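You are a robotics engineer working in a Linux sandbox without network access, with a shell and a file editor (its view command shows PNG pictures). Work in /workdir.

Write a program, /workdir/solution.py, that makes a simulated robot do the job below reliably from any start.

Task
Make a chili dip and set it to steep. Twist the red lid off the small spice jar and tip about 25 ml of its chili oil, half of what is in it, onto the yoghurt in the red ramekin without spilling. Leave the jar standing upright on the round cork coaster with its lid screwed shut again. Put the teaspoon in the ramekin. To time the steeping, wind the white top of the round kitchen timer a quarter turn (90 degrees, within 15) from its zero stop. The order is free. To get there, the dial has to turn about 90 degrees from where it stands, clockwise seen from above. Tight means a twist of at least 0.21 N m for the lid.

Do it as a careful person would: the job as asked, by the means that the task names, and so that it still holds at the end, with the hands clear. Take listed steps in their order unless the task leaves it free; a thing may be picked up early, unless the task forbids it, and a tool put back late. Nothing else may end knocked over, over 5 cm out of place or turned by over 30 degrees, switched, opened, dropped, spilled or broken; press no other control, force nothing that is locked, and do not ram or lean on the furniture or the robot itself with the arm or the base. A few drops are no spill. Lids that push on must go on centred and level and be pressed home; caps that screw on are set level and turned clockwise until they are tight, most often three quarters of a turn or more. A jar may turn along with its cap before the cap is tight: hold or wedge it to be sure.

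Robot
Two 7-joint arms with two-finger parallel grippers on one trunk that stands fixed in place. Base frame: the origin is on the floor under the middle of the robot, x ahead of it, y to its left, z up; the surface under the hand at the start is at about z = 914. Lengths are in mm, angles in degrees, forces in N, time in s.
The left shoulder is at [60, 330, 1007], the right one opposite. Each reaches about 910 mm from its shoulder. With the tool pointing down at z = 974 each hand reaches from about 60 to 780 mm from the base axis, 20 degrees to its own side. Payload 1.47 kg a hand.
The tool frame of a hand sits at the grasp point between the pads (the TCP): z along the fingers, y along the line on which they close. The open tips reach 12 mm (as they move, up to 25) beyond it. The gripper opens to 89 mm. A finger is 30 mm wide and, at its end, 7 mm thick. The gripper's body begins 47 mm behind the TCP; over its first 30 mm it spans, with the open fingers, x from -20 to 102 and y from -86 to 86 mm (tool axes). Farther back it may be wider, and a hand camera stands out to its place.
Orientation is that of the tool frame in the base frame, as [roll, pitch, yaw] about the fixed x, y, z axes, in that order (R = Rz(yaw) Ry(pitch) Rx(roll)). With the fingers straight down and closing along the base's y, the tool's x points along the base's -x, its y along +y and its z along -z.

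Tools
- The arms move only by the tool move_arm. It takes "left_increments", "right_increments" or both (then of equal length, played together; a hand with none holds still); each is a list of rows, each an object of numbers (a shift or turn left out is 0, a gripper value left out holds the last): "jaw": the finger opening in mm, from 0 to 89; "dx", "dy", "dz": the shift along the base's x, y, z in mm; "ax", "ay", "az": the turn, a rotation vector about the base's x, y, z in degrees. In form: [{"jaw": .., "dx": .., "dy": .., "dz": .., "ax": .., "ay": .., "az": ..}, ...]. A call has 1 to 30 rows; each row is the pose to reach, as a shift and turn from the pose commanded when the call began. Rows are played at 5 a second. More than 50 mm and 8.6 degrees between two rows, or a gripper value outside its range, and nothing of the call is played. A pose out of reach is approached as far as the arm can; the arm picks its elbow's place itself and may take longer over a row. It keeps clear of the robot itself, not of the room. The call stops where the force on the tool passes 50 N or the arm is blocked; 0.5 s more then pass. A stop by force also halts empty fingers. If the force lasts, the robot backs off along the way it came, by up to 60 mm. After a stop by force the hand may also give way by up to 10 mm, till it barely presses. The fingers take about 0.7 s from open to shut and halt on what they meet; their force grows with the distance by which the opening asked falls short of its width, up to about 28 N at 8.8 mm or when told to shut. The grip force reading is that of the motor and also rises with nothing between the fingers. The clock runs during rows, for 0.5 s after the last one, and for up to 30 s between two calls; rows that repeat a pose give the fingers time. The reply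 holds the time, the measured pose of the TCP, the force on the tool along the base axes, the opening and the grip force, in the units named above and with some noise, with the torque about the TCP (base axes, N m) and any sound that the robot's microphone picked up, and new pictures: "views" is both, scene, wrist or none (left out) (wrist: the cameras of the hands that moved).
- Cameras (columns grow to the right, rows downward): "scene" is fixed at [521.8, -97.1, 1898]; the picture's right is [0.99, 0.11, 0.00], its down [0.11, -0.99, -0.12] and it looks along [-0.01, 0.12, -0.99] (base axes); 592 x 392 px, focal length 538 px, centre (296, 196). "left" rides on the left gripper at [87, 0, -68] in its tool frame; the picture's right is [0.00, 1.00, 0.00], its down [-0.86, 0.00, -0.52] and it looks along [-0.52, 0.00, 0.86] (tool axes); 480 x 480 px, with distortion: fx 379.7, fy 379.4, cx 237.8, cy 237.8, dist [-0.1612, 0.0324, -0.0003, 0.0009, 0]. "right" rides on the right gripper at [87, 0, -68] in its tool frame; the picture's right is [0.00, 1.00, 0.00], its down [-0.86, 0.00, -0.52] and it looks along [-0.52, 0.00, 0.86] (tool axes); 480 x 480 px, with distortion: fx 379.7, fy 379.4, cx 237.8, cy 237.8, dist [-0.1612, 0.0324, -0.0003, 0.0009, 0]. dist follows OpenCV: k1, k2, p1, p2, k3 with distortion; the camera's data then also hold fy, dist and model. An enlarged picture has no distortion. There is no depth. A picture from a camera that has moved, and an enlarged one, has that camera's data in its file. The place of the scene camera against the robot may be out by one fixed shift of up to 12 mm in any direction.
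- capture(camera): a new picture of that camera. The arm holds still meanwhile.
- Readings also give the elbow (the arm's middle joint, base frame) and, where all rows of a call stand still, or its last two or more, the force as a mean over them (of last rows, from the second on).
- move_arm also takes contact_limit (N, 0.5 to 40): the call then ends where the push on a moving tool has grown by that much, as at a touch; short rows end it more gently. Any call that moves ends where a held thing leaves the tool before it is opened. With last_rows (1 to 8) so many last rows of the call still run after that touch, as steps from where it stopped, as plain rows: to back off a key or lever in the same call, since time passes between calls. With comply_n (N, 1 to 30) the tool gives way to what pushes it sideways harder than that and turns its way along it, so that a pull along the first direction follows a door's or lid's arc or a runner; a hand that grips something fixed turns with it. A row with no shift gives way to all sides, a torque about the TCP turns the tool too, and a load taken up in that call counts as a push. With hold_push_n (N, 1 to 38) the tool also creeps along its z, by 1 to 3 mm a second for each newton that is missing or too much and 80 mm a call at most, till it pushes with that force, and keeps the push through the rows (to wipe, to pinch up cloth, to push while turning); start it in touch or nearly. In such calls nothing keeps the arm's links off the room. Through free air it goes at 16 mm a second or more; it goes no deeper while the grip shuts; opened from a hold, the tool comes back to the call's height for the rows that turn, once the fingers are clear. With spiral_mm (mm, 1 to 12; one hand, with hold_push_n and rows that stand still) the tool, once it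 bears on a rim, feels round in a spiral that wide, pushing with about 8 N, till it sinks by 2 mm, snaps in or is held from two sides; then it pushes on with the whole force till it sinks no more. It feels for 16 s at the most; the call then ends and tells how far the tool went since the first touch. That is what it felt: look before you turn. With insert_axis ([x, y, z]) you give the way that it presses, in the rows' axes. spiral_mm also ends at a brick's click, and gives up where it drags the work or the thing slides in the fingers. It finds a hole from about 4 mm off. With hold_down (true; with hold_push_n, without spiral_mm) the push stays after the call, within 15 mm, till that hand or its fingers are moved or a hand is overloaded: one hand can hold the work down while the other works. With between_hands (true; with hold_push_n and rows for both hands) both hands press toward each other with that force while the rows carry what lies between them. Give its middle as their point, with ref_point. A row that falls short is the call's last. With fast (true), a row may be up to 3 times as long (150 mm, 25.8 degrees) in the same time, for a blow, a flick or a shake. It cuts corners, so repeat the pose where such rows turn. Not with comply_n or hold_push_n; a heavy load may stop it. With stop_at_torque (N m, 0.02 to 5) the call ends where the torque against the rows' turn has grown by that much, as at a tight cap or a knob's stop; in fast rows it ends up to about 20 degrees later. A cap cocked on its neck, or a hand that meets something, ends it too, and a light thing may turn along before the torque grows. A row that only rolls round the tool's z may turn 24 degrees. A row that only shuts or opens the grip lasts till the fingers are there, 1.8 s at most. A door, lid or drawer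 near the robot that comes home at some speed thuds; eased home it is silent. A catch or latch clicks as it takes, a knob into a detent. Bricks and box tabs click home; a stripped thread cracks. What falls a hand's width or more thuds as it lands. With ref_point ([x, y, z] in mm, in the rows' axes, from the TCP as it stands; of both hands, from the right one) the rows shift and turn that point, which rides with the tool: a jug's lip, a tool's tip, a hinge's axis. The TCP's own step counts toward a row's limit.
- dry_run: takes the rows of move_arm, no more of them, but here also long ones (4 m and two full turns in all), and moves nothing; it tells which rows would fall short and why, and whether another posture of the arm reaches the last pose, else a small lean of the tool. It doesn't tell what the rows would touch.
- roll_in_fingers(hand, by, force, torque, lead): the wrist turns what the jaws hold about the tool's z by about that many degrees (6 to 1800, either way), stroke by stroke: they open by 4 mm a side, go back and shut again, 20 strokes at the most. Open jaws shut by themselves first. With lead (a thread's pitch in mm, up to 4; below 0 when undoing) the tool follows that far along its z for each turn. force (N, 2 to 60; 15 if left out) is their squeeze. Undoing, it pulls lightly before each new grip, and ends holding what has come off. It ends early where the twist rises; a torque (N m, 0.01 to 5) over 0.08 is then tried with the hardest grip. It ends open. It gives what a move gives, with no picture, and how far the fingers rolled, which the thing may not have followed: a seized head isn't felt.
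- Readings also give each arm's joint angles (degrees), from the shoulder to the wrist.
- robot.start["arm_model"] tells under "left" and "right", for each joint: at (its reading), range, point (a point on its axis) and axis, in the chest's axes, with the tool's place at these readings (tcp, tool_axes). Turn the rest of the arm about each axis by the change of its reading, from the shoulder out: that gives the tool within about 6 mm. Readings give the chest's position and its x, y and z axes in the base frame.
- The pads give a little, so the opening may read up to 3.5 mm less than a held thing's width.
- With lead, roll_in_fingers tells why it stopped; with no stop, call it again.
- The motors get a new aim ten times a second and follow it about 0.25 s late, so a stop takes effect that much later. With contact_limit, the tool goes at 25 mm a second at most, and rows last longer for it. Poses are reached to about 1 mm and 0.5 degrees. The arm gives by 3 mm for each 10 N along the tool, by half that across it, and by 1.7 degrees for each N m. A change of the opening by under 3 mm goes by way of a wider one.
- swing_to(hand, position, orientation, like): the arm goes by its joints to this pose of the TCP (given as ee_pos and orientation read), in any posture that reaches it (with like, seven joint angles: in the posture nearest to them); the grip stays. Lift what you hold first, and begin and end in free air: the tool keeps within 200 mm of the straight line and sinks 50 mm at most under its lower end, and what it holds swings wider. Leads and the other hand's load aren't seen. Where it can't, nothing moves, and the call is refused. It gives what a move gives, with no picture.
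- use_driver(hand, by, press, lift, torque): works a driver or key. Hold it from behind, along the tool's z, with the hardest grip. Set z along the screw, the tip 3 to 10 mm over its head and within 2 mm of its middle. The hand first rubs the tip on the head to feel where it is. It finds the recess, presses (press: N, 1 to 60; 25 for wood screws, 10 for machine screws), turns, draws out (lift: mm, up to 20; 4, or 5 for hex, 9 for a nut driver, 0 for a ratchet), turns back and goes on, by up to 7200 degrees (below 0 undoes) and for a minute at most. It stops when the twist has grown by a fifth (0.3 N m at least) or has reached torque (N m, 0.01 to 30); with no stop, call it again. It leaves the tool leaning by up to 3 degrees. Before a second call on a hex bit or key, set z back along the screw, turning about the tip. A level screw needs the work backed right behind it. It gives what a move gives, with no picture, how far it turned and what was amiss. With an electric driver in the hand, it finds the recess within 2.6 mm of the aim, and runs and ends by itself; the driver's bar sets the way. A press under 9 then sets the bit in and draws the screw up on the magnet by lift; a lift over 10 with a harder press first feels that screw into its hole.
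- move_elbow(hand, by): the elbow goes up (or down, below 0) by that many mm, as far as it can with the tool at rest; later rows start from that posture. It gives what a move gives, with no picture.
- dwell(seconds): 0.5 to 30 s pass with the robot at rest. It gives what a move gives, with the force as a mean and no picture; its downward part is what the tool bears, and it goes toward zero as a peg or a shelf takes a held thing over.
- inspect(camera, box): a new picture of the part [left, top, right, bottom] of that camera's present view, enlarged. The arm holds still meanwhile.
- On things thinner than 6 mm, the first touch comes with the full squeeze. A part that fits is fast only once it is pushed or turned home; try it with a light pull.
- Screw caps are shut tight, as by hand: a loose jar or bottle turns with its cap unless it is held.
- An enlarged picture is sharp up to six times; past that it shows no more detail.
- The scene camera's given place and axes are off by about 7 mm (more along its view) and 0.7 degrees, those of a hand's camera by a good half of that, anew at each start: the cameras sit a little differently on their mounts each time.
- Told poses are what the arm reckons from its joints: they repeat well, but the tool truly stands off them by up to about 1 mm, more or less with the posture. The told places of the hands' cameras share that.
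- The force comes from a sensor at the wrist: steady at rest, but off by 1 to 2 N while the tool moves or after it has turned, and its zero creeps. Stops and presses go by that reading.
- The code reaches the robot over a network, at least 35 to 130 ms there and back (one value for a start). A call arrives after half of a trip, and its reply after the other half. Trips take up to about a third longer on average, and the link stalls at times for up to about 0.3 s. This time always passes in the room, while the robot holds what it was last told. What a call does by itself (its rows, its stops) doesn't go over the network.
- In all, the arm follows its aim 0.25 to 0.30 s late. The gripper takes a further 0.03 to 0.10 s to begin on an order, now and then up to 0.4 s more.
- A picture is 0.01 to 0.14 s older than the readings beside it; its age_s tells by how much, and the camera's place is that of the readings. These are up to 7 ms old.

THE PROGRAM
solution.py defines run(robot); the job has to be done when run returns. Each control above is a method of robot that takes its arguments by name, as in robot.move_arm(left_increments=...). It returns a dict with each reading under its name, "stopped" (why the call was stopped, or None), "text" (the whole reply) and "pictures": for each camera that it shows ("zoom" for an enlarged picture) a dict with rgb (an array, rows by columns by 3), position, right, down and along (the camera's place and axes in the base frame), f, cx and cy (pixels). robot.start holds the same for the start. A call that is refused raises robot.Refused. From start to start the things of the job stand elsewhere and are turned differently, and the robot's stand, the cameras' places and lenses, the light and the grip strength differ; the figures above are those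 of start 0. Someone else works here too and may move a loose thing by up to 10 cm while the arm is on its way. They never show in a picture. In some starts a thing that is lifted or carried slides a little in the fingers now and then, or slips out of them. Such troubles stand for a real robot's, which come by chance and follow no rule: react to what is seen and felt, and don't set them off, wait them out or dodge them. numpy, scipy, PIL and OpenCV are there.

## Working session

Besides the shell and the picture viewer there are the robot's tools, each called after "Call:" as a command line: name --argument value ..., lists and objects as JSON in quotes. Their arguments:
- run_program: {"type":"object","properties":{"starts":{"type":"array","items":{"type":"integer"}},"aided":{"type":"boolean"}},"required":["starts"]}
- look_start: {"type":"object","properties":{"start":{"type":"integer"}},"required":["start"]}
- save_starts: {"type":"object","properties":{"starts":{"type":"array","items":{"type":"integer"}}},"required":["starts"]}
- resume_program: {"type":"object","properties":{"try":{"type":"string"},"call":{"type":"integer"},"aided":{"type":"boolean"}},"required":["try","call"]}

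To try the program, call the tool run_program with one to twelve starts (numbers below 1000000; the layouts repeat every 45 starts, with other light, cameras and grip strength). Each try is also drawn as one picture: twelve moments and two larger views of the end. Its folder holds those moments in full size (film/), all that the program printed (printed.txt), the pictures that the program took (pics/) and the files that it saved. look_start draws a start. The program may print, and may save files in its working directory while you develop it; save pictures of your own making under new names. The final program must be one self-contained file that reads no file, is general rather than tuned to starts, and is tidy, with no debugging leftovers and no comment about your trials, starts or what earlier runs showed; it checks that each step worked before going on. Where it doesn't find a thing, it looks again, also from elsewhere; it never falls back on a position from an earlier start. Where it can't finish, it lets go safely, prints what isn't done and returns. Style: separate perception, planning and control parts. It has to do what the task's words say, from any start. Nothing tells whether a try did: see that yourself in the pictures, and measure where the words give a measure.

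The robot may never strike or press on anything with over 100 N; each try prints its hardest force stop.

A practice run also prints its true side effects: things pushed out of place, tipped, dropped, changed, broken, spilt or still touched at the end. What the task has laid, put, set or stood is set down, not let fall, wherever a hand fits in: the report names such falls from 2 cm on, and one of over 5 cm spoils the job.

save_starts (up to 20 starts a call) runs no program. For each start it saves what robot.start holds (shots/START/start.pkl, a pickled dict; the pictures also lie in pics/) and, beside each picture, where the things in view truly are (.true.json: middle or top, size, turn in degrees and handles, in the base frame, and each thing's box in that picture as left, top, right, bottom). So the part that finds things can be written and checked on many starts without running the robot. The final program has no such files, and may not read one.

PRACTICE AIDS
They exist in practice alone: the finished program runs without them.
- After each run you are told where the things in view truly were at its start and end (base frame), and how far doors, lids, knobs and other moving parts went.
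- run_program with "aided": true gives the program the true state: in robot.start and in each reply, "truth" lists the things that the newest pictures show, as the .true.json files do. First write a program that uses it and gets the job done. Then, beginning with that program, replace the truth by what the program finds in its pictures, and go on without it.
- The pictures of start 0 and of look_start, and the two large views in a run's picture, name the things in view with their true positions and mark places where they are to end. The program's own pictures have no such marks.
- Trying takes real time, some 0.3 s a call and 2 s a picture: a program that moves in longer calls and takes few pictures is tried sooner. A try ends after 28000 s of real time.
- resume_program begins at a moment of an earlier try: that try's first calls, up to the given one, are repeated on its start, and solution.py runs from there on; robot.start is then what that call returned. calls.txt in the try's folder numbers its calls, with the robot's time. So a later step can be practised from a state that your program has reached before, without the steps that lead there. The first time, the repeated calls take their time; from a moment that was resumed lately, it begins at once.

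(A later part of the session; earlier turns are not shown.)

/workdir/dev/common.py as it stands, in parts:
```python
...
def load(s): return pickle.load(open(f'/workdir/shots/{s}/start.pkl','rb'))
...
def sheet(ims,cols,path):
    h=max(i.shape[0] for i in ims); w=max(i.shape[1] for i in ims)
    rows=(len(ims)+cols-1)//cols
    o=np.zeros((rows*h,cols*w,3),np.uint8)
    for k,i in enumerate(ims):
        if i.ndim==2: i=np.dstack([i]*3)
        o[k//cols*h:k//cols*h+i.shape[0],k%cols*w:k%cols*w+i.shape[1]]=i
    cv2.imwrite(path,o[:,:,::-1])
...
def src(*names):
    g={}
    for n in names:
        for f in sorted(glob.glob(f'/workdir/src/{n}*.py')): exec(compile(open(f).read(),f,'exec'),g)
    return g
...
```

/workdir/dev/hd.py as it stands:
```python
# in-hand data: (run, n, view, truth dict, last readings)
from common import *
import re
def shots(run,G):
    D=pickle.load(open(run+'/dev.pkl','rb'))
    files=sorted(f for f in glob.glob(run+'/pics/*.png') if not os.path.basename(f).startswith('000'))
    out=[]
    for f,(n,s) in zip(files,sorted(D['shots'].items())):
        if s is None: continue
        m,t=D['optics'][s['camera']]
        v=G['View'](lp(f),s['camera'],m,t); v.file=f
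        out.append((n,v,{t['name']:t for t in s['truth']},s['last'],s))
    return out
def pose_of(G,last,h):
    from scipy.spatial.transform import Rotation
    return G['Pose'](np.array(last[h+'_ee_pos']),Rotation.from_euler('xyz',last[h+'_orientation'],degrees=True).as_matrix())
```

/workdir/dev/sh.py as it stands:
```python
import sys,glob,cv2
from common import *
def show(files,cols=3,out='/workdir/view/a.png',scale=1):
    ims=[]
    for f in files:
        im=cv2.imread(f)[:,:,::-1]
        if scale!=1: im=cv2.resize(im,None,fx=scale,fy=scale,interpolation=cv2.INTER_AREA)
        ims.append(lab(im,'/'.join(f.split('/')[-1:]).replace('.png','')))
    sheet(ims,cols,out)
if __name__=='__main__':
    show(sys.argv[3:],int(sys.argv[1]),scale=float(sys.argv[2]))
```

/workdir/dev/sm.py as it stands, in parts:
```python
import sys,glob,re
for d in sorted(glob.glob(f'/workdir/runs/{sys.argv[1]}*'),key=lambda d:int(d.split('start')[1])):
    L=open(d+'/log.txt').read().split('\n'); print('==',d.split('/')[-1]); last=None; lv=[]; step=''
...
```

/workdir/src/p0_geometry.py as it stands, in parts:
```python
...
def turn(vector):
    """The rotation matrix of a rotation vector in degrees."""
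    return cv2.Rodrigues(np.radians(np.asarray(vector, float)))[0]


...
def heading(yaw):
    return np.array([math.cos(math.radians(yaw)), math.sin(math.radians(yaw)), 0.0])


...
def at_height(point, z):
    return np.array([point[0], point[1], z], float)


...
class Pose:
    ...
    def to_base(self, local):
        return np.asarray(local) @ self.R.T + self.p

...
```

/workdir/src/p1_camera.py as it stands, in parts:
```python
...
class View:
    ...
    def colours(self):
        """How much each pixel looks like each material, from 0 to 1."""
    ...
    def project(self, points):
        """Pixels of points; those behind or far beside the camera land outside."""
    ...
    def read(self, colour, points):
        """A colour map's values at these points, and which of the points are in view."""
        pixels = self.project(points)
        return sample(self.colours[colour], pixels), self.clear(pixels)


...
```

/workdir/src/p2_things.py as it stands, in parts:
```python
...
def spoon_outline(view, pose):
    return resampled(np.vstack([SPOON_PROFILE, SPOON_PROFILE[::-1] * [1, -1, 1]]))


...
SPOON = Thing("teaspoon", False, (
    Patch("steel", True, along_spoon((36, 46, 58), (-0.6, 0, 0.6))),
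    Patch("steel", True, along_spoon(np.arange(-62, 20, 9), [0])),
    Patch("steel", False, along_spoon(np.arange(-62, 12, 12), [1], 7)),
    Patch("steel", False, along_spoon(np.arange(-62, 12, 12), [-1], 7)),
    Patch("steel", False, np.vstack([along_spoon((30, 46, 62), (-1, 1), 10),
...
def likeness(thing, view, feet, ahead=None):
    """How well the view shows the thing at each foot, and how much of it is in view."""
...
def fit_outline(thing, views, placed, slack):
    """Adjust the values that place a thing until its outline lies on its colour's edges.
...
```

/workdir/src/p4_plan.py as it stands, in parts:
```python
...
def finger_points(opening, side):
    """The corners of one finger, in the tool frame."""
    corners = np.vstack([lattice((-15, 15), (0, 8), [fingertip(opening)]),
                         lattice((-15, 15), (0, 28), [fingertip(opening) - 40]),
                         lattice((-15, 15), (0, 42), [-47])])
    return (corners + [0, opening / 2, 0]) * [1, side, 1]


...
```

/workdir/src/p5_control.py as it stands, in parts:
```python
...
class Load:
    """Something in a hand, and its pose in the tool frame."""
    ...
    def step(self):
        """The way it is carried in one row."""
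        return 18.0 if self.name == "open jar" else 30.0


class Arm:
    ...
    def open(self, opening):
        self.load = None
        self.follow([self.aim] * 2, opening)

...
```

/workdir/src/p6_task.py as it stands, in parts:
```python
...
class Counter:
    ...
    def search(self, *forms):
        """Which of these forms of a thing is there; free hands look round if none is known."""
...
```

```bash
cd /workdir; python3 dev/sm.py 018 | cut -c1-175 | awk '{ if (length($0)>0) print }' | head -130; grep -h "truth in moves" runs/018*/log.txt | head -2
```

```text
== 018_start1
   unscrew_lid truth in moves 44 ['spice jar', 'ramekin', 'coaster', 'teaspoon', 'dial', 'lid', 'kitchen timer', 'grass leaves', 'grass leaves', 'mobile phone', 'top peninsula
   levels 17.40 81.00 21.20 84.73 23.20 twist 0.37
   put_spoon_in SLID teaspoon in left off [ 1.   3.5 -3.9] tilt 96 expected 35
   put_spoon_in MOVED teaspoon [350. -18. 958.] -> [349. -21. 955.] tilt 28
   read_dial dial read 94.07
== 018_start3
   fetch_standi SLID spice jar in left off [ 2.3 -0.3 -1. ] tilt 0 expected 0
   unscrew_lid truth in moves 44 ['spice jar', 'ramekin', 'coaster', 'teaspoon', 'dial', 'lid', 'kitchen timer', 'grass leaves', 'grass leaves', 'mobile phone', 'grass leaves'
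   levels 17.30 81.00 21.10 84.73 23.40 twist 0.59
   stand_jar_on ! approach Trouble('the coaster could not be approached')
== 018_start5
   unscrew_lid truth in moves 44 ['spice jar', 'ramekin', 'coaster', 'teaspoon', 'dial', 'lid', 'kitchen timer', 'grass leaves', 'grass leaves', 'mobile phone', 'grass leaves'
   levels 17.80 81.00 21.50 84.93 23.80 twist 0.39
   put_spoon_in SLID teaspoon in left off [ 1.4  3.3 -0. ] tilt 91 expected 10
   put_spoon_in SLID teaspoon in left off [1.3 3.1 1. ] tilt 96 expected 35
   put_spoon_in MOVED teaspoon [626. -28. 959.] -> [623. -28. 956.] tilt 29
   read_dial dial read 93.40
== 018_start6
   unscrew_lid truth in moves 44 ['spice jar', 'ramekin', 'coaster', 'teaspoon', 'dial', 'lid', 'kitchen timer', 'grass leaves', 'grass leaves', 'mobile phone', 'grass leaves'
   unscrew_lid SLID lid in left off [ 0.3  0.5 -2.8] tilt 1 expected 0
   seat_lid SLID lid in left off [ 0.3 -0.8 -5. ] tilt 0 expected 0
   levels 17.20 81.00 20.70 85.34 22.80 twist 0.38
   put_spoon_in SLID teaspoon in left off [-0.5  0.2  0.3] tilt 2 expected 7
   put_spoon_in SLID teaspoon in left off [-1.   0.8  0.5] tilt 13 expected 15
   put_spoon_in 198 t380 r n16  p[4stopped in row 10 (left hand): the held thing left the tool; the commanded pose is now the measured one
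   put_spoon_in SLID teaspoon in left off [134.2 -43.5 309.4] tilt 27 expected 7
   put_spoon_in ! approach Trouble('the right hand was stopped: stopped in row 10 (left hand): the held thing left the tool; the commanded pose is now the measured one')
   put_spoon_in <run_path>.Trouble: thstopped in row 10 (left hand): the held thing left the tool; the commanded pose is now the measured one
== 018_start7
   unscrew_lid truth in moves 44 ['spice jar', 'ramekin', 'coaster', 'teaspoon', 'dial', 'lid', 'kitchen timer', 'top peninsula stack drawer', 'mobile phone', 'succulent', 'gr
   tip_jar SLID spice jar in right off [3.5 0.6 0.7] tilt 2 expected 0
   levels 17.10 81.00 20.40 85.74 22.80 twist 0.39
   stand_jar_on SLID spice jar in left off [-0.6 -0.2  3.7] tilt 1 expected 0
   put_spoon_in SLID teaspoon in right off [-3.1  0.  -0.2] tilt 10 expected 10
   put_spoon_in SLID teaspoon in right off [-2.8  0.  -3.9] tilt 29 expected 35
   read_dial dial read 91.45
== 018_start10
   fetch_standi 51 t99 l n16  p[432stopped in row 10 (left hand): the held thing left the tool; the commanded pose is now the measured one
   fetch_standi SLID spice jar in left off [  0.3  27.3 123.1] tilt 0 expected 0
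   fetch_standi ! fetch_standing_jar Slipped('the jar slipped out of the left hand')
== 018_start11
   unscrew_lid truth in moves 44 ['spice jar', 'ramekin', 'coaster', 'teaspoon', 'lid', 'top peninsula stack drawer', 'grass leaves', 'grass leaves', 'mobile phone', 'grass le
   seat_lid 114 t232 l n3 {'holstopped in row 3 (left hand): it sank and bears again, or is held from two sides; the commanded pose is now the measured one
   levels 17.20 81.00 21.00 84.73 22.70 twist 0.38
   stand_jar_on SLID spice jar in left off [-2.1 -0.3  4.7] tilt 0 expected 0
   put_spoon_in ! approach Trouble('the teaspoon could not be approached')
== 018_start12
   unscrew_lid truth in moves 44 ['spice jar', 'ramekin', 'coaster', 'teaspoon', 'dial', 'lid', 'kitchen timer', 'grass leaves', 'grass leaves', 'mobile phone', 'top peninsula
   seat_lid 114 t239 l n3 {'holstopped in row 3 (left hand): it sank and bears again, or is held from two sides; the commanded pose is now the measured one
   levels 17.30 81.00 21.25 84.43 22.80 twist 0.36
   stand_jar_on SLID spice jar in left off [-1.3 -0.6  4.6] tilt 1 expected 0
   put_spoon_in 185 t352 l n30  p[3stopped in row 28 (left hand): the held thing left the tool; the commanded pose is now the measured one
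   put_spoon_in SLID teaspoon in left off [-223.3  -21.5  102.6] tilt 20 expected 19
   put_spoon_in ! approach Slipped('the teaspoon slipped out of the left hand')
== 018_start13
   unscrew_lid truth in moves 44 ['spice jar', 'ramekin', 'coaster', 'dial', 'lid', 'kitchen timer', 'grass leaves', 'grass leaves', 'mobile phone', 'top peninsula stack drawe
   tip_jar MOVED kitchen timer [304.  93. 931.] -> [297.  94. 931.] tilt 0
   levels 17.00 81.00 21.00 84.33 22.70 twist 0.37
   put_spoon_in SLID teaspoon in right off [-1.6  0.4 -3.3] tilt 30 expected 35
   read_dial dial read 93.86
== 018_start14
   fetch_standi 51 t101 l n19  p[46stopped in row 8 (left hand): the held thing left the tool; the commanded pose is now the measured one
   fetch_standi SLID spice jar in left off [-19.6  12.2  92.7] tilt 0 expected 6
   fetch_standi ! fetch_standing_jar Slipped('the jar slipped out of the left hand')
== 018_start20
   unscrew_lid truth in moves 44 ['spice jar', 'ramekin', 'coaster', 'teaspoon', 'dial', 'lid', 'kitchen timer', 'top peninsula stack drawer', 'grass leaves', 'grass leaves', 
   levels 17.25 81.00 20.80 85.23 22.90 twist 0.39
   stand_jar_on ! approach Trouble('the coaster could not be approached')
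== 018_start43
   fetch_lying_ SLID spice jar in right off [6.4 0.6 0.1] tilt 45 expected 45
   unscrew_lid truth in moves 44 ['spice jar', 'ramekin', 'coaster', 'teaspoon', 'dial', 'lid', 'mobile phone', 'kitchen timer', 'top peninsula stack drawer', 'succulent', 'gr
   unscrew_lid SLID lid in left off [0.5 0.4 5.6] tilt 0 expected 0
   unscrew_lid SLID spice jar in right off [ 6.5  0.4 -0.9] tilt 0 expected 0
   unscrew_lid SLID lid in left off [0.5 0.4 5.6] tilt 0 expected 0
   pour_oil SLID spice jar in right off [ 6.5  0.3 -0.9] tilt 0 expected 0
   pour_oil SLID lid in left off [-0.3 -0.   5.3] tilt 0 expected 0
   pour_oil SLID spice jar in right off [ 6.6  1.  -0.2] tilt 45 expected 45
   pour_oil SLID lid in left off [-0.2 -0.2  5.3] tilt 0 expected 0
   watch_level SLID spice jar in right off [ 6.8 -0.1  1. ] tilt 55 expected 55
   watch_level SLID lid in left off [-0.2 -0.2  5.3] tilt 0 expected 0
   watch_level SLID spice jar in right off [ 6.5  0.  -0. ] tilt 55 expected 55
   watch_level SLID lid in left off [-0.2 -0.2  5.3] tilt 0 expected 0
   watch_level SLID spice jar in right off [ 6.5  0.  -0. ] tilt 55 expected 55
   watch_level SLID lid in left off [-0.2 -0.2  5.3] tilt 0 expected 0
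   watch_level SLID spice jar in right off [ 6.5  0.  -0. ] tilt 55 expected 55
   watch_level SLID lid in left off [-0.2 -0.2  5.3] tilt 0 expected 0
   tip_jar SLID spice jar in right off [6.4 0.  0.5] tilt 66 expected 66
   tip_jar SLID lid in left off [-0.1 -0.2  5.3] tilt 0 expected 0
   tip_jar SLID spice jar in right off [6.2 0.2 0.4] tilt 81 expected 81
   tip_jar SLID lid in left off [-0.2 -0.2  5.3] tilt 0 expected 0
   tip_jar SLID spice jar in right off [6.5 0.2 0.3] tilt 67 expected 67
   tip_jar SLID lid in left off [-0.1 -0.3  5.3] tilt 0 expected 0
   tip_jar SLID spice jar in right off [6.3 0.4 0.1] tilt 55 expected 55
   tip_jar SLID lid in left off [-0.1 -0.3  5.3] tilt 0 expected 0
   tip_jar SLID spice jar in right off [5.8 0.3 0.1] tilt 55 expected 55
   tip_jar SLID lid in left off [-0.1 -0.3  5.3] tilt 0 expected 0
   tip_jar SLID spice jar in right off [5.8 0.3 0.1] tilt 55 expected 55
   tip_jar SLID lid in left off [-0.1 -0.3  5.3] tilt 0 expected 0
   tip_jar SLID spice jar in right off [6.2 0.1 0.5] tilt 66 expected 66
   tip_jar SLID lid in left off [-0.2 -0.2  5.3] tilt 0 expected 0
   tip_jar SLID spice jar in right off [6.  0.4 0.9] tilt 84 expected 84
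   tip_jar SLID lid in left off [-0.1 -0.3  5.3] tilt 0 expected 0
   tip_jar SLID spice jar in right off [6.2 0.5 1.1] tilt 67 expected 67
   tip_jar SLID lid in left off [-0.1 -0.2  5.3] tilt 0 expected 0
   tip_jar SLID spice jar in right off [6.3 0.4 0.6] tilt 55 expected 55
   tip_jar SLID lid in left off [-0.2 -0.2  5.3] tilt 0 expected 0
   tip_jar SLID spice jar in right off [6.  0.3 0.2] tilt 55 expected 55
   tip_jar SLID lid in left off [-0.2 -0.2  5.3] tilt 0 expected 0
   tip_jar SLID spice jar in right off [6.  0.3 0.2] tilt 55 expected 55
   tip_jar SLID lid in left off [-0.2 -0.2  5.3] tilt 0 expected 0
   tip_jar SLID spice jar in right off [5.8 0.9 0.6] tilt 45 expected 45
   tip_jar SLID lid in left off [-0.1 -0.3  5.3] tilt 0 expected 0
   tip_jar SLID spice jar in right off [ 7.   0.7 -0. ] tilt 0 expected 0
   tip_jar SLID lid in left off [-0.2 -0.2  5.3] tilt 0 expected 0
   tip_jar SLID spice jar in right off [ 6.8  0.5 -1.1] tilt 0 expected 0
   tip_jar SLID lid in left off [-0.1 -0.3  5.3] tilt 0 expected 0
   seat_lid SLID spice jar in right off [ 5.9  0.5 -1.1] tilt 0 expected 0
   seat_lid SLID lid in left off [0.7 0.5 6.2] tilt 1 expected 1
   seat_lid SLID spice jar in right off [ 6.8  0.6 -1. ] tilt 0 expected 0
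   seat_lid SLID lid in left off [0.4 0.7 6.3] tilt 1 expected 1
   seat_lid SLID spice jar in right off [ 6.   0.4 -1.2] tilt 0 expected 0
   seat_lid SLID lid in left off [ 0.9 -0.2  6.2] tilt 0 expected 0
   seat_lid SLID spice jar in right off [ 6.3  0.7 -0.9] tilt 0 expected 0
   seat_lid SLID lid in left off [0.6 0.2 6.2] tilt 0 expected 0
   seat_lid 111 t235 l n3 {'holstopped in row 3 (left hand): it sank and bears again, or is held from two sides; the commanded pose is now the measured one
   seat_lid SLID spice jar in right off [ 6.4  0.5 -1.1] tilt 1 expected 1
   seat_lid SLID lid in left off [0.3 0.6 6. ] tilt 1 expected 1
   tighten_lid SLID spice jar in right off [ 5.9  0.9 -0.8] tilt 1 expected 1
   levels 17.80 81.00 21.70 84.53 23.15 twist 0.40
truth in moves 44 ['spice jar', 'ramekin', 'coaster', 'teaspoon', 'dial', 'lid', 'kitchen timer', 'grass leaves', 'grass leaves', 'mobile phone', 'top peninsula stack drawer', 'grass leaves', 'grass leaves', 'grass leaves', 'grass leaves', 'grass leaves']
truth in moves 44 ['spice jar', 'ramekin', 'coaster', 'teaspoon', 'lid', 'top peninsula stack drawer', 'grass leaves', 'grass leaves', 'mobile phone', 'grass leaves', 'grass leaves', 'grass leaves', 'succulent', 'grass leaves', 'grass leaves']
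```

```bash
cd /workdir; sed -i "/truth in moves/d" dev/log.py; for s in 3 20; do awk '/> approach\(coaster/{f=1} f' runs/018_start$s/log.txt | grep -v held | cut -c1-150 | head -22; echo; done; for s in 11 43; do awk '/> approach\(teaspoon/{f=1} f' runs/018_start$s/log.txt | grep -E "^<|capture" | cut -c1-130 | head -16; echo; done
```

```text
> approach(coaster, (.,.))
< choose = (left,opt(5 P[ 689.2  109.8 1028.9]y151s[-0.  8.] w170 m24))
   146 t278 l n16  p[689.2, 109.8, 1154.3] o[-178.3, -18.4, -29.5] F[0.0, 0.1, 0.0] T[0.02, 0.01, 0.01] w38.6 j7 -12.3
   148 capture left t279
< note(coaster) = None
< note(ramekin) = None
< note(timer) = None
   149 t280 r n2  p[269.7, -400.3, 1249.4] o[-179.7, -0.1, 110.3] F[-3.6, -2.5, -1.0] T[0.38, -0.56, 0.03] w88.9 j7 -113.3
   150 t283 r n13  p[419.6, -60.4, 1229.2] o[-179.7, -5.0, 159.9] F[-2.5, -1.8, -1.3] T[0.29, -0.4, -0.01] w88.9 j7 -123.5
   152 capture right t284
   153 t289 r n18  p[469.8, -170.6, 1249.6] o[-179.8, -20.1, 80.1] F[-4.9, -3.1, -1.0] T[0.51, -0.73, -0.18] w88.9 j7 -65.2
   155 capture right t290
   156 t294 r n16  p[500.4, -120.2, 1260.0] o[-179.8, -35.0, 15.3] F[-5.6, -3.0, -1.4] T[0.42, -0.83, 0.16] w88.9 j7 9.3
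   158 capture right t295
   159 t297 r n9  p[519.2, -300.2, 1300.1] o[-179.9, -35.2, -4.9] F[-5.9, -3.3, -0.9] T[0.42, -0.82, 0.37] w88.9 j7 10.3
   161 capture right t298
   162 t302 r n17  p[439.8, -250.2, 1239.7] o[-179.9, -10.2, -69.7] F[-4.9, -2.4, -0.6] T[0.34, -0.76, 0.17] w88.9 j7 81.8
   164 capture right t303
   165 t310 r n30  p[367.9, -314.4, 1231.8] o[-179.7, -2.1, 114.2] F[-3.5, -1.8, -0.6] T[0.3, -0.56, 0.03] w88.9 j7 -105.6
   166 t312 r n9  p[350.1, -330.4, 1230.1] o[-179.9, -0.4, 160.2] F[-2.7, -1.7, -0.9] T[0.27, -0.42, 0.02] w88.9 j7 -148.0
   168 capture right t314
   169 t317 r n12  p[269.6, -400.0, 1249.8] o[-179.7, -0.3, 109.9] F[-3.7, -2.0, -0.6] T[0.32, -0.61, 0.02] w88.9 j7 -111.3

> approach(coaster, (.,.))
< choose = (left,opt(16 P[ 778.9  120.  1027.7]y169s[-0. 24.] w185 m19))
   141 t281 l n18  p[778.9, 119.7, 1151.9] o[178.9, -33.9, -10.6] F[-0.3, 0.3, 0.4] T[-0.01, 0.02, -0.02] w39.1 j7 1.0
   143 capture left t282
< note(coaster) = None
   144 t283 r n2  p[270.5, -399.6, 1249.8] o[-179.6, -0.3, 110.3] F[0.3, -1.6, -2.1] T[0.13, 0.05, -0.05] w88.4 j7 -109.6
   145 t287 r n13  p[419.8, -59.5, 1229.2] o[-179.9, -5.4, 160.2] F[0.1, -0.8, -1.4] T[0.04, 0.02, -0.04] w88.4 j7 -124.5
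   147 capture right t288
   148 t292 r n18  p[470.0, -169.9, 1250.4] o[-179.8, -20.5, 80.1] F[0.4, -1.9, -2.3] T[0.25, 0.02, -0.03] w88.4 j7 -64.7
   150 capture right t294
   151 t297 r n16  p[500.1, -119.5, 1259.9] o[180.0, -35.3, 15.3] F[0.8, -1.9, -2.4] T[0.14, -0.13, 0.12] w88.4 j7 11.4
   153 capture right t299
   154 t301 r n9  p[519.5, -300.2, 1300.0] o[179.8, -35.4, -4.6] F[0.8, -2.0, -2.3] T[0.08, -0.13, 0.09] w88.4 j7 11.7
   156 capture right t302
   157 t307 r n17  p[440.5, -249.7, 1240.0] o[-179.9, -10.3, -69.6] F[0.4, -1.8, -2.0] T[0.09, 0.04, -0.05] w88.4 j7 82.7
   159 capture right t308
   160 t315 r n30  p[368.6, -313.9, 1232.2] o[-179.7, -2.5, 114.4] F[0.4, -1.5, -2.0] T[0.12, 0.05, -0.04] w88.4 j7 -103.4
   161 t317 r n9  p[350.1, -330.0, 1230.3] o[-179.8, -0.5, 160.2] F[0.2, -0.6, -1.6] T[0.0, 0.01, -0.03] w88.4 j7 -144.8
   163 capture right t318
   164 t322 r n12  p[270.2, -399.9, 1249.6] o[-179.8, -0.4, 110.3] F[0.2, -1.4, -2.0] T[0.11, 0.02, -0.05] w88.4 j7 -108.2
< note(coaster) = P[785.  118.5 914. ]y0z[ 0.   0.  57.3]
< choose = (left,opt(16 P[ 779.   119.6 1027.7]y169s[-0. 24.] w185 m19))

< choose = (right,opt(9 P[ 631.5 -196.4  938.7]y179s[0. 0.] w195 m96))
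   162 capture right t310
< note(ramekin) = None
< note(teaspoon) = P[ 593.2 -195.6  914. ]y178z[ 0.   0.  57.3]
   165 capture right t315
< note(teaspoon) = None
< choose = (right,opt(9 P[ 629.2 -196.7  938.7]y178s[0. 0.] w195 m98))
   169 capture right t319
< note(ramekin) = None
< note(teaspoon) = P[ 598.1 -195.5  914. ]y179z[ 0.   0.  57.3]
   172 capture right t324
< note(teaspoon) = None
< choose = (right,opt(9 P[ 634.1 -196.4  938.7]y179s[0. 0.] w195 m93))
   176 capture right t328
< note(ramekin) = None
< note(teaspoon) = P[ 597.1 -195.7  914. ]y179z[ 0.   0.  57.3]

< choose = (left,opt(0 P[ 434.2 -220.2  938.7]y53s[0. 0.] w109 m21))
   166 capture left t320
< note(ramekin) = None
< note(teaspoon) = None
   171 capture left t330
   174 capture left t336
   177 capture left t341
   180 capture left t345
   183 capture left t350
   187 capture left t360
< note(teaspoon) = None
   191 capture right t369
   194 capture right t374
   197 capture right t379
   200 capture right t383
   203 capture right t388
```

```bash
cd /workdir; for s in 6 12; do awk '/> shut_on\(left, 8/{f=1} f' runs/018_start$s/log.txt | cut -c1-190 | grep -v -E "^ *(File|Trace|  [a-z]|\^)" | head -24; echo; done; grep -B12 -m1 "MOVED kitchen" runs/018_start13/log.txt | grep -v held | cut -c1-170
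```

```text
> shut_on(left, 8.00, teaspoon)
   165 t315 l n3  p[641.3, -62.8, 943.7] o[-175.2, 4.5, -167.1] F[0.2, -0.4, 0.4] T[0.06, 0.03, 0.0] w7.6 j7 -138.0
> approach(ramekin, (.))
< choose = (left,opt(5 P[ 484.4 -218.9  996.6]y-17s[ -4.  -39.5] w36 m120))
   167 t320 l n19  p[470.7, -150.7, 1134.5] o[-170.3, 5.1, 163.2] F[0.2, 0.0, -0.2] T[0.0, 0.01, 0.0] w7.6 j7 -151.4
   169 capture left t321
< note(coaster) = None
< note(ramekin) = None
< note(jar) = None
   170 t327 l n24  p[269.6, 400.5, 1249.7] o[-179.9, -0.1, -109.7] F[0.0, 0.1, 0.3] T[0.01, -0.01, -0.01] w7.6 j7 -101.6
      SLID teaspoon in left off [-0.5  0.2  0.3] tilt 2 expected 7
   171 t328 r n2  p[270.2, -399.7, 1249.3] o[-179.6, -0.2, 110.6] F[2.0, 1.6, 0.6] T[-0.26, 0.39, 0.04] w88.8 j7 -108.2
   172 t332 l n17  p[419.9, 59.4, 1230.3] o[179.9, -5.1, -160.1] F[0.0, 0.1, 0.5] T[-0.02, -0.03, 0.0] w7.6 j7 -125.6
      SLID teaspoon in left off [-0.6  0.8  1.1] tilt 7 expected 11
   174 capture left t333
      SLID teaspoon in left off [-0.5  0.5  0.9] tilt 7 expected 11
   175 t337 l n18  p[469.7, 170.1, 1249.8] o[180.0, -20.0, -79.9] F[0.1, -0.5, 0.3] T[0.11, 0.03, 0.0] w7.6 j7 -63.2
      SLID teaspoon in left off [-0.4  1.4  0.8] tilt 22 expected 25
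   177 capture left t339
      SLID teaspoon in left off [-0.5  1.3  0.7] tilt 22 expected 25
   178 t342 l n16  p[500.1, 119.8, 1259.5] o[179.9, -35.2, -14.9] F[0.4, -0.5, 0.6] T[0.11, 0.13, 0.01] w7.6 j7 15.7
      SLID teaspoon in left off [-1.3  1.9  0.9] tilt 37 expected 40
   180 capture left t344
      SLID teaspoon in left off [-1.3  2.   0.8] tilt 37 expected 40

> shut_on(left, 8.00, teaspoon)
   183 t346 l n3  p[550.5, 66.8, 940.8] o[-179.9, 0.2, -165.1] F[0.2, 0.1, 0.2] T[-0.02, 0.04, 0.0] w8.5 j7 -135.0
> approach(ramekin, (.))
< choose = (left,opt(5 P[ 422.  -351.5  994.7]y120s[-0.2 34.8] w182 m50))
   185 t352 l n30  p[392.9, -221.0, 1127.5] o[178.3, -18.7, -89.5] F[-1.8, -1.4, 0.0] T[0.12, -0.19, 0.05] w0.0 j7 -33.8 heard: thud stopped in row 28 (left hand): the held thing left the to
      SLID teaspoon in left off [-223.3  -21.5  102.6] tilt 20 expected 19
! approach Slipped('the teaspoon slipped out of the left hand')
! put_spoon_in Slipped('the teaspoon slipped out of the left hand')
! run Slipped('the teaspoon slipped out of the left hand')
         ~~~~~~~^^
             ~^^^^^^^^^
    ~~~~~~~~~~~~~~~~~^^
             ~^^^^^^^^^
    _, goal = self.approach(
              ~~~~~~~~~~~~~^
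        RAMEKIN, lambda ramekin: spoon_rest_options(arm.name, ramekin, spoon,
             ~^^^^^^^^^
    ~~~~~~~~~~^^^^^^^^^^^^^^^^^^^^^^^^^^^^^^^^^^^^^^^^^^^^
    ~~~~~~~~~~~^^^^^^^^^^^^^^^^^^^^^^^^^^^^^^
       ~~~~~~~~~^^^^^^^^^^^^^^^^^^^^^^^^^^^
<run_path>.Slipped: the teaspoon slipped out of the left hand


   85 capture right t154
   86 inspect right t154
< note(ramekin) = P[433.4  71.8 914. ]y0z[ 0.   0.  57.3]
< read_level = 17.00
> tip_jar(-2.70, 81.00)
   87 t158 r n12  p[367.9, 74.9, 986.2] o[180.0, 23.8, 177.3] F[-0.1, 0.5, -1.8] T[-0.07, -0.05, -0.03] w41.0 j7 -102.2
      MOVED kitchen timer [304.  93. 931.] -> [297.  94. 931.] tilt 0
```

```bash
cd /workdir/dev; cat > pk.py <<'E'
# show pictures by my call number: pk.py run:n run:n ...
import sys
from hd import *
from sh import show
def fileof(run,n):
    run='/workdir/runs/'+run; D=pickle.load(open(run+'/dev.pkl','rb'))
    files=sorted(f for f in glob.glob(run+'/pics/*.png') if not os.path.basename(f).startswith('000'))
    return files[sorted(D['shots']).index(n)]
if __name__=='__main__':
    a=sys.argv[1:]; cols=int(a[0]); sc=float(a[1])
    show([fileof(x.split(':')[0],int(n)) for x in a[2:] for n in x.split(':')[1].split(',')],cols,scale=sc)
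E
python3 pk.py 3 1 018_start3:148 018_start20:143 018_start11:162,165 018_start43:166 018_start6:169; grep -n -B3 -A3 "held thing left" ../runs/018_start6/log.txt | cut -c1-200 | head -12; grep -E "SLID|held" ../runs/018_start6/log.txt | tail -9 | cut -c1-100
```

```text
314-      held teaspoon in left off [-0.2 -0.2  1.5] tilt 7 expected 7
315-   197 capture right t377
316-      held teaspoon in left off [-0.2 -0.2  1.5] tilt 7 expected 7
317:   198 t380 r n16  p[486.4, -141.7, 1254.9] o[-179.7, -28.2, 45.3] F[1.5, 1.8, 0.7] T[-0.29, 0.35, 0.03] w88.8 j7 -26.9 heard: thud stopped in row 10 (left hand): the held thing left the tool; the
318-      SLID teaspoon in left off [134.2 -43.5 309.4] tilt 27 expected 7
319:! approach Trouble('the right hand was stopped: stopped in row 10 (left hand): the held thing left the tool; the commanded pose is now the measured one')
320:! put_spoon_in Trouble('the right hand was stopped: stopped in row 10 (left hand): the held thing left the tool; the commanded pose is now the measured one')
321:! run Trouble('the right hand was stopped: stopped in row 10 (left hand): the held thing left the tool; the commanded pose is now the measured one')
322-Traceback (most recent call last):
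323-  File "solution.py", line 1561, in run
324-    try: job.run()
--
      held teaspoon in left off [-0.2 -0.2  1.5] tilt 7 expected 7
      held teaspoon in left off [-0.2 -0.2  1.5] tilt 7 expected 7
      held teaspoon in left off [-0.2 -0.2  1.5] tilt 7 expected 7
   198 t380 r n16  p[486.4, -141.7, 1254.9] o[-179.7, -28.2, 45.3] F[1.5, 1.8, 0.7] T[-0.29, 0.35, 0
      SLID teaspoon in left off [134.2 -43.5 309.4] tilt 27 expected 7
! approach Trouble('the right hand was stopped: stopped in row 10 (left hand): the held thing left t
! put_spoon_in Trouble('the right hand was stopped: stopped in row 10 (left hand): the held thing le
! run Trouble('the right hand was stopped: stopped in row 10 (left hand): the held thing left the to
<run_path>.Trouble: the right hand was stopped: stopped in row 10 (left hand): the held thing left t
```

View /workdir/view/a.png

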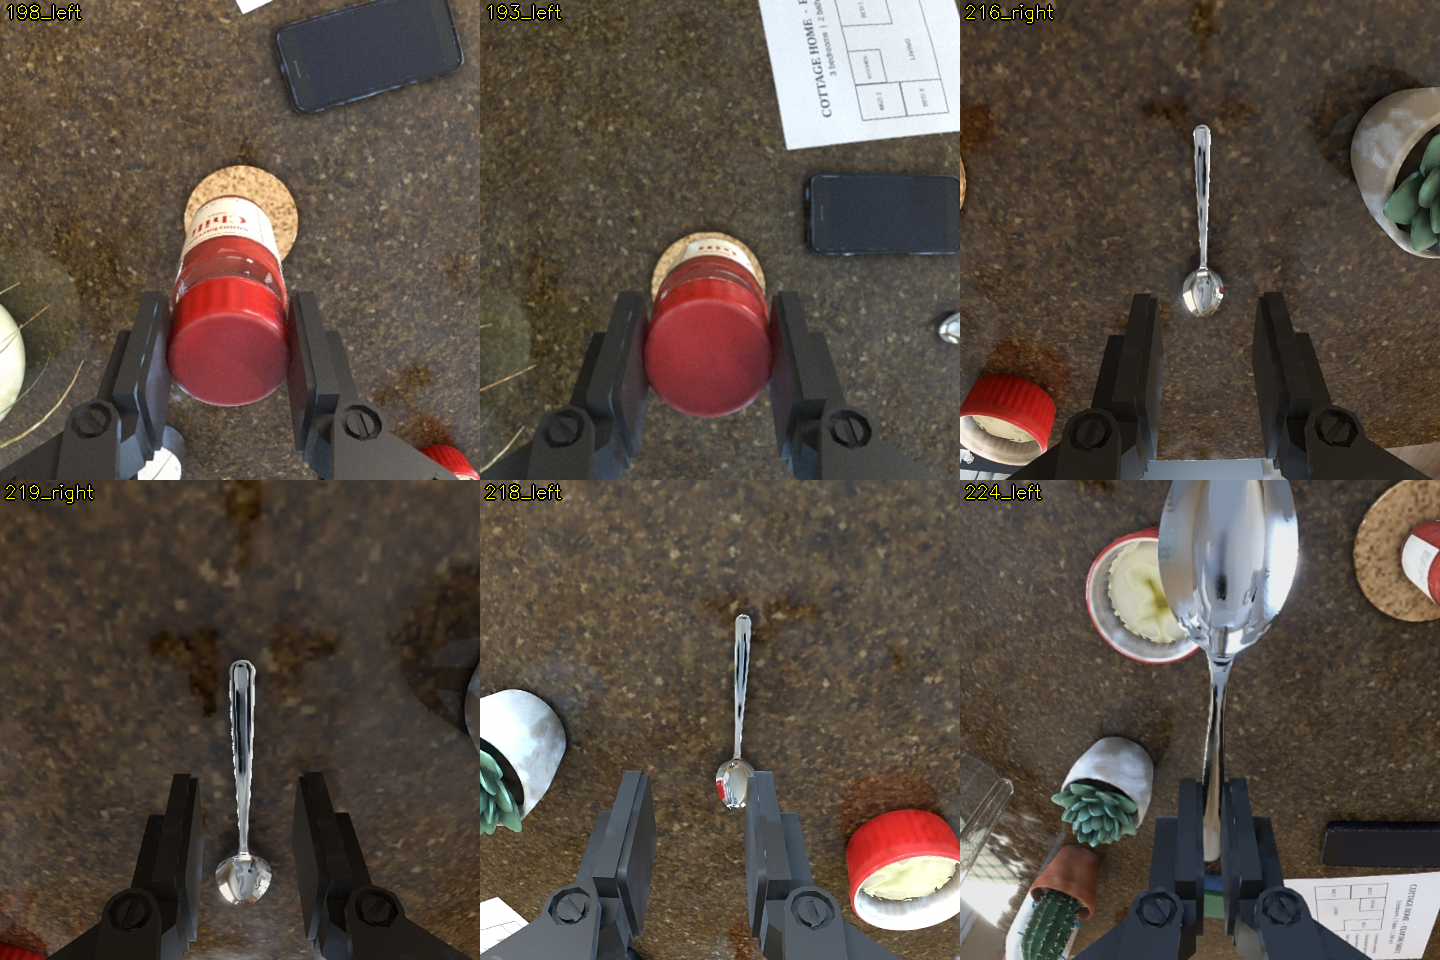

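```bash
cd /workdir/dev; cat > sl.py <<'E'
import sys,re,glob,numpy as np
for d in sorted(glob.glob(f'/workdir/runs/{sys.argv[1]}*'),key=lambda d:int(d.split('start')[1])):
    last={}; step=''; t=''; out=[]
    for l in open(d+'/log.txt'):
        if l.startswith('> ') and not l.startswith(('> shut_on','> grasp','> approach')): step=l[2:].split('(')[0]
        m=re.search(r' t(\d+)',l)
        if m and 'tilt' not in l: t=m.group(1)
        if l.startswith('> shut_on'): last={k:v for k,v in last.items() if l.split('(')[1].split(',')[0] not in k}
        if ' off [' in l:
            k=' '.join(l.split(' off')[0].split()[1:]); v=np.array([float(x) for x in re.findall(r'-?\d+\.?\d*',l.split(' off')[1])][:3])
            if k not in last: out.append(f"{t}:{k.replace('spice ','').replace(' in ','/')} first {v}") if np.linalg.norm(v)>2.2 else None
            elif np.linalg.norm(v-last[k])>1.9: out.append(f"{t}:{step[:9]} {k.replace('spice ','').replace(' in ','/')} d{(v-last[k]).round(1)}")
            last[k]=v
    print(d.split('/')[-1],'; '.join(out))
E
python3 sl.py 018; awk '/> seat_lid/{f=1} /> stand_jar/{f=0} f' ../runs/018_start11/log.txt | grep -E "^ +[0-9]+ t|jar in" | cut -c1-175 | head -16;  awk '/> tighten_lid/{f=1} /> stand_jar/{f=0} f' ../runs/018_start3/log.txt | grep -v held| tail -9 | cut -c1-175; grep -A1 "shut_on(.*teaspoon" ../runs/018*/log.txt | grep " w" | sed 's/.*start//; s/log.txt.*F/ F/' | cut -c1-70; grep "note(jar" ../runs/018_start43/log.txt | head -4
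```

```text
018_start1 348:put_spoon teaspoon/left d[ 0.5  3.1 -4.5]
018_start3 96:jar/left first [ 2.3 -0.3 -1. ]
018_start5 342:teaspoon/left first [ 1.4  3.3 -0. ]
018_start6 140:lid/left first [ 0.3  0.5 -2.8]; 219:seat_lid lid/left d[ 0.2 -1.  -1.7]; 327:put_spoon teaspoon/left d[-1.7  0.   0.9]; 380:put_spoon teaspoon/left d[134.4 -43.3 307.9]
018_start7 218:tip_jar jar/right d[2.4 0.7 1. ]; 235:seat_lid lid/left d[-1.5 -1.3  0. ]; 270:jar/left first [-0.6 -0.2  3.7]; 376:teaspoon/right first [-3.1  0.  -0.2]; 388:put_spoon teaspoon/right d[ 0.1  0.4 -3.9]
018_start10 99:jar/left first [  0.3  27.3 123.1]
018_start11 272:jar/left first [-2.1 -0.3  4.7]
018_start12 278:jar/left first [-1.3 -0.6  4.6]; 352:teaspoon/left first [-223.3  -21.5  102.6]
018_start13 330:put_spoon teaspoon/right d[-1.4  0.5 -3.2]
018_start14 101:jar/left first [-19.6  12.2  92.7]
018_start20 
018_start43 104:jar/right first [6.4 0.6 0.1]; 144:lid/left first [0.5 0.4 5.6]; 283:jar/left first [-1.5  0.3 14.2]
   109 t218 l n16  p[503.3, 39.9, 1196.9] o[179.8, 0.4, 96.8] F[-0.4, -0.2, 0.2] T[0.03, -0.07, 0.0] w38.7 j7 121.1
      held spice jar in right off [-0.1  0.1 -0.8] tilt 0 expected 0
      held spice jar in right off [-0.1  0.  -0.8] tilt 0 expected 0
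   112 t222 l n17 {'contact_limit': 4.0} p[503.0, 39.6, 1182.3] o[179.8, 0.4, 96.8] F[0.5, -0.3, 0.5] T[0.04, 0.08, 0.0] w38.7 j7 121.5 stopped in row 14 (left hand): the forc
      held spice jar in right off [ 0.   0.2 -0.8] tilt 0 expected 0
   113 t225 l n12 {'hold_push_n': 6.0} p[502.8, 40.0, 1181.5] o[179.8, 0.3, 96.8] F[0.7, -0.9, 6.0] T[-0.05, 0.11, 0.02] w38.7 j7 121.6
      held spice jar in right off [ 0.3  0.2 -0.5] tilt 0 expected 0
   114 t232 l n3 {'hold_push_n': 9.0, 'spiral_mm': 5.0} p[501.4, 39.4, 1170.2] o[179.6, 0.1, 96.5] F[1.2, -0.7, 3.6] T[0.05, 0.05, 0.01] w38.7 j7 122.0 the left tool went sinc
   115 t236 l n16 {'hold_push_n': 5.0, 'stop_at_torque': 0.3} p[500.9, 39.8, 1165.4] o[-179.4, 0.1, -93.5] F[-0.1, 1.4, 3.9] T[0.1, 0.01, 0.04] w38.7 j7 -62.5
      held spice jar in right off [ 0.7  0.1 -0.3] tilt 0 expected 0
   116 t237 l n2  p[501.4, 38.9, 1163.2] o[-179.4, 0.1, -93.5] F[0.0, -0.3, 0.1] T[0.04, 0.0, 0.01] w56.1 j7 -62.5
   117 t241 l n15  p[501.0, 39.0, 1167.8] o[179.8, -0.3, -7.8] F[-0.1, -0.5, 0.6] T[0.06, 0.0, -0.01] w56.1 j7 22.0
      held spice jar in right off [ 0.3 -0.1 -0.1] tilt 0 expected 0
   119 t243 l n1  p[501.5, 40.0, 1168.5] o[-179.7, 0.0, -7.9] F[0.1, -0.8, 0.1] T[0.11, 0.01, -0.01] w56.1 j7 21.7
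   122 t247 l n3  p[501.5, 39.8, 1168.6] o[-179.8, 0.0, -7.9] F[-0.2, -1.0, 0.0] T[0.07, -0.02, -0.01] w39.3 j7 21.7
   125 t253 l n29 {'stop_at_torque': 0.2} p[501.1, 39.5, 1167.8] o[-179.5, 0.2, -72.5] F[0.1, 0.6, 0.4] T[-0.01, -0.04, -0.23] w39.3 j7 -41.1 stopped in row 14 (left hand): th
   130 t253 l n2  p[503.0, 38.5, 1168.6] o[-179.6, 0.2, -84.1] F[-0.3, -1.8, 0.3] T[-0.01, -0.07, 0.36] w39.4 j7 -50.1
   131 dwell LF[-0.3, -1.7, 0.5] LT[-0.01, -0.05, 0.36] RF[-0.6, 1.7, -2.4] RT[-0.15, -0.1, -0.32]
< twist = 0.36
   132 t255 l n2  p[502.9, 38.5, 1168.4] o[-179.6, 0.2, -88.2] F[-0.4, -1.3, 0.2] T[0.0, -0.11, 0.36] w39.4 j7 -54.2
   133 dwell LF[0.5, -1.8, 0.3] LT[0.02, -0.08, 0.37] RF[-0.8, 2.4, -2.8] RT[-0.2, -0.11, -0.41]
< twist = 0.37
   134 t257 l n2  p[502.9, 37.9, 1168.4] o[-179.7, 0.4, -91.8] F[-0.5, -2.1, 0.3] T[-0.1, -0.11, 0.58] w39.4 j7 -57.7
   135 dwell LF[-1.4, -1.0, 0.3] LT[-0.09, -0.1, 0.59] RF[1.2, 1.1, -2.3] RT[-0.02, -0.01, -0.59]
< twist = 0.59
1/ F[0.1, 0.0, 0.2] T[0.0, 0.05, 0.0] w8.4 j7 -109.2
12/ F[0.2, 0.1, 0.2] T[-0.02, 0.04, 0.0] w8.5 j7 -135.0
13/ F[-0.1, -0.1, 0.0] T[0.01, -0.01, 0.0] w8.3 j7 -91.5
5/ F[-0.5, -0.1, 2.6] T[0.01, 0.01, -0.02] w7.6 j7 -79.0
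6/ F[0.2, -0.4, 0.4] T[0.06, 0.03, 0.0] w7.6 j7 -138.0
7/ F[-0.1, 0.0, -0.1] T[0.01, -0.04, 0.0] w8.4 j7 26.6
< note(jar) = None
< note(jar) = P[222.7 170.  914. ]y5z[ 0.   0.  57.3]
< note(jar) = P[222.7 170.2 914. ]y5z[ 0.   0.  57.3]
< note(jar) = P[228.5 171.  914. ]y5z[ 0.   0.  57.3]
```

```bash
cd /workdir/dev; cat > t9.py <<'E'
from hd import *
G=src('p0','p1','p2','p3','p4','p5'); globals().update({k:v for k,v in G.items() if not k.startswith('__')})
def blockers(v,s):
    P=pose_of(G,s['last'],v.camera); w=s['last'][v.camera+'_gripper_width']
    parts=[finger_points(w,k) for k in (-1,1)]; L=s['loads'][v.camera]
    if L: parts.append(Load(L[0],Pose(L[1],L[2])).points)
    v.blockers=[P.to_base(p) for p in parts]; return v
def get(run,ns):
    return [(blockers(v,s),T) for n,v,T,last,s in shots('/workdir/runs/'+run,G) if n in ns]
if __name__=='__main__':
  ims=[]
  for run,ns in [('018_start11',[165]),('018_start43',[166,171,174,177,180])]:
    for v,T in get(run,ns):
        if 'teaspoon' not in T: continue
        t=T['teaspoon']; foot=at_height(t['centre'],914); ah=heading(t['yaw'])
        c=[(likeness(SPOON,v,foot[None],heading(t['yaw']+k)[None]),k) for k in (0,90,180,270)]; (fit,share),k=max(c,key=lambda x:x[0][0])
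        P=Pose(foot,turn([0,0,t['yaw']+k]))
        pr=[tuple(np.round([(v.read(p.colour,P.to_base(p.spots))[0]).mean(),v.read(p.colour,P.to_base(p.spots))[1].mean()],2).tolist()) for p in SPOON.patches]
        pose,ag=fit_outline(SPOON,[v],lambda x:Pose(foot+at_height(x,0),turn([0,0,t['yaw']+k+x[2]])),np.full(3,5.))
        print(run,fit,share,pr,round(ag,2),(pose.p-foot).round(1))
        m=np.dstack([v.colours['steel']*255,v.colours['steel']*255,v.blocked*0.5]).astype(np.uint8).copy()
        for q in v.project(P.to_base(spoon_outline(v,P))): cv2.circle(m,tuple(int(a) for a in q),0,(255,0,0))
        ims+= [m]
  sheet(ims[:6],3,'/workdir/view/a.png')
E
python3 t9.py
```

```text
018_start11 [0.52302935] [0.375] [(0.84, 1.0), (1.0, 1.0), (0.01, 1.0), (0.27, 1.0), (0.36, 0.38)] 0.58 [-1.  -0.9  0. ]
018_start43 [0.64042657] [0.33333333] [(0.67, 0.33), (0.99, 1.0), (0.0, 1.0), (0.0, 1.0), (0.25, 0.5)] 0.87 [-0.7  0.2  0. ]
018_start43 [0.11499908] [0.] [(0.95, 1.0), (0.11, 0.0), (0.0, 0.0), (0.08, 0.0), (0.01, 0.75)] 0.6 [ 1.7 -0.4  0. ]
018_start43 [0.03125] [0.] [(0.0, 0.0), (0.72, 0.0), (0.77, 0.0), (0.71, 0.0), (0.0, 0.0)] 0.0 [0. 0. 0.]
018_start43 [0.69648179] [0.14285714] [(0.93, 1.0), (0.37, 0.2), (0.09, 0.14), (0.2, 0.14), (0.04, 0.88)] 0.66 [0.1 0.3 0. ]
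018_start43 [0.03125] [0.] [(0.02, 0.0), (0.61, 0.0), (0.86, 0.0), (0.44, 0.0), (0.16, 0.0)] 0.0 [0. 0. 0.]
```

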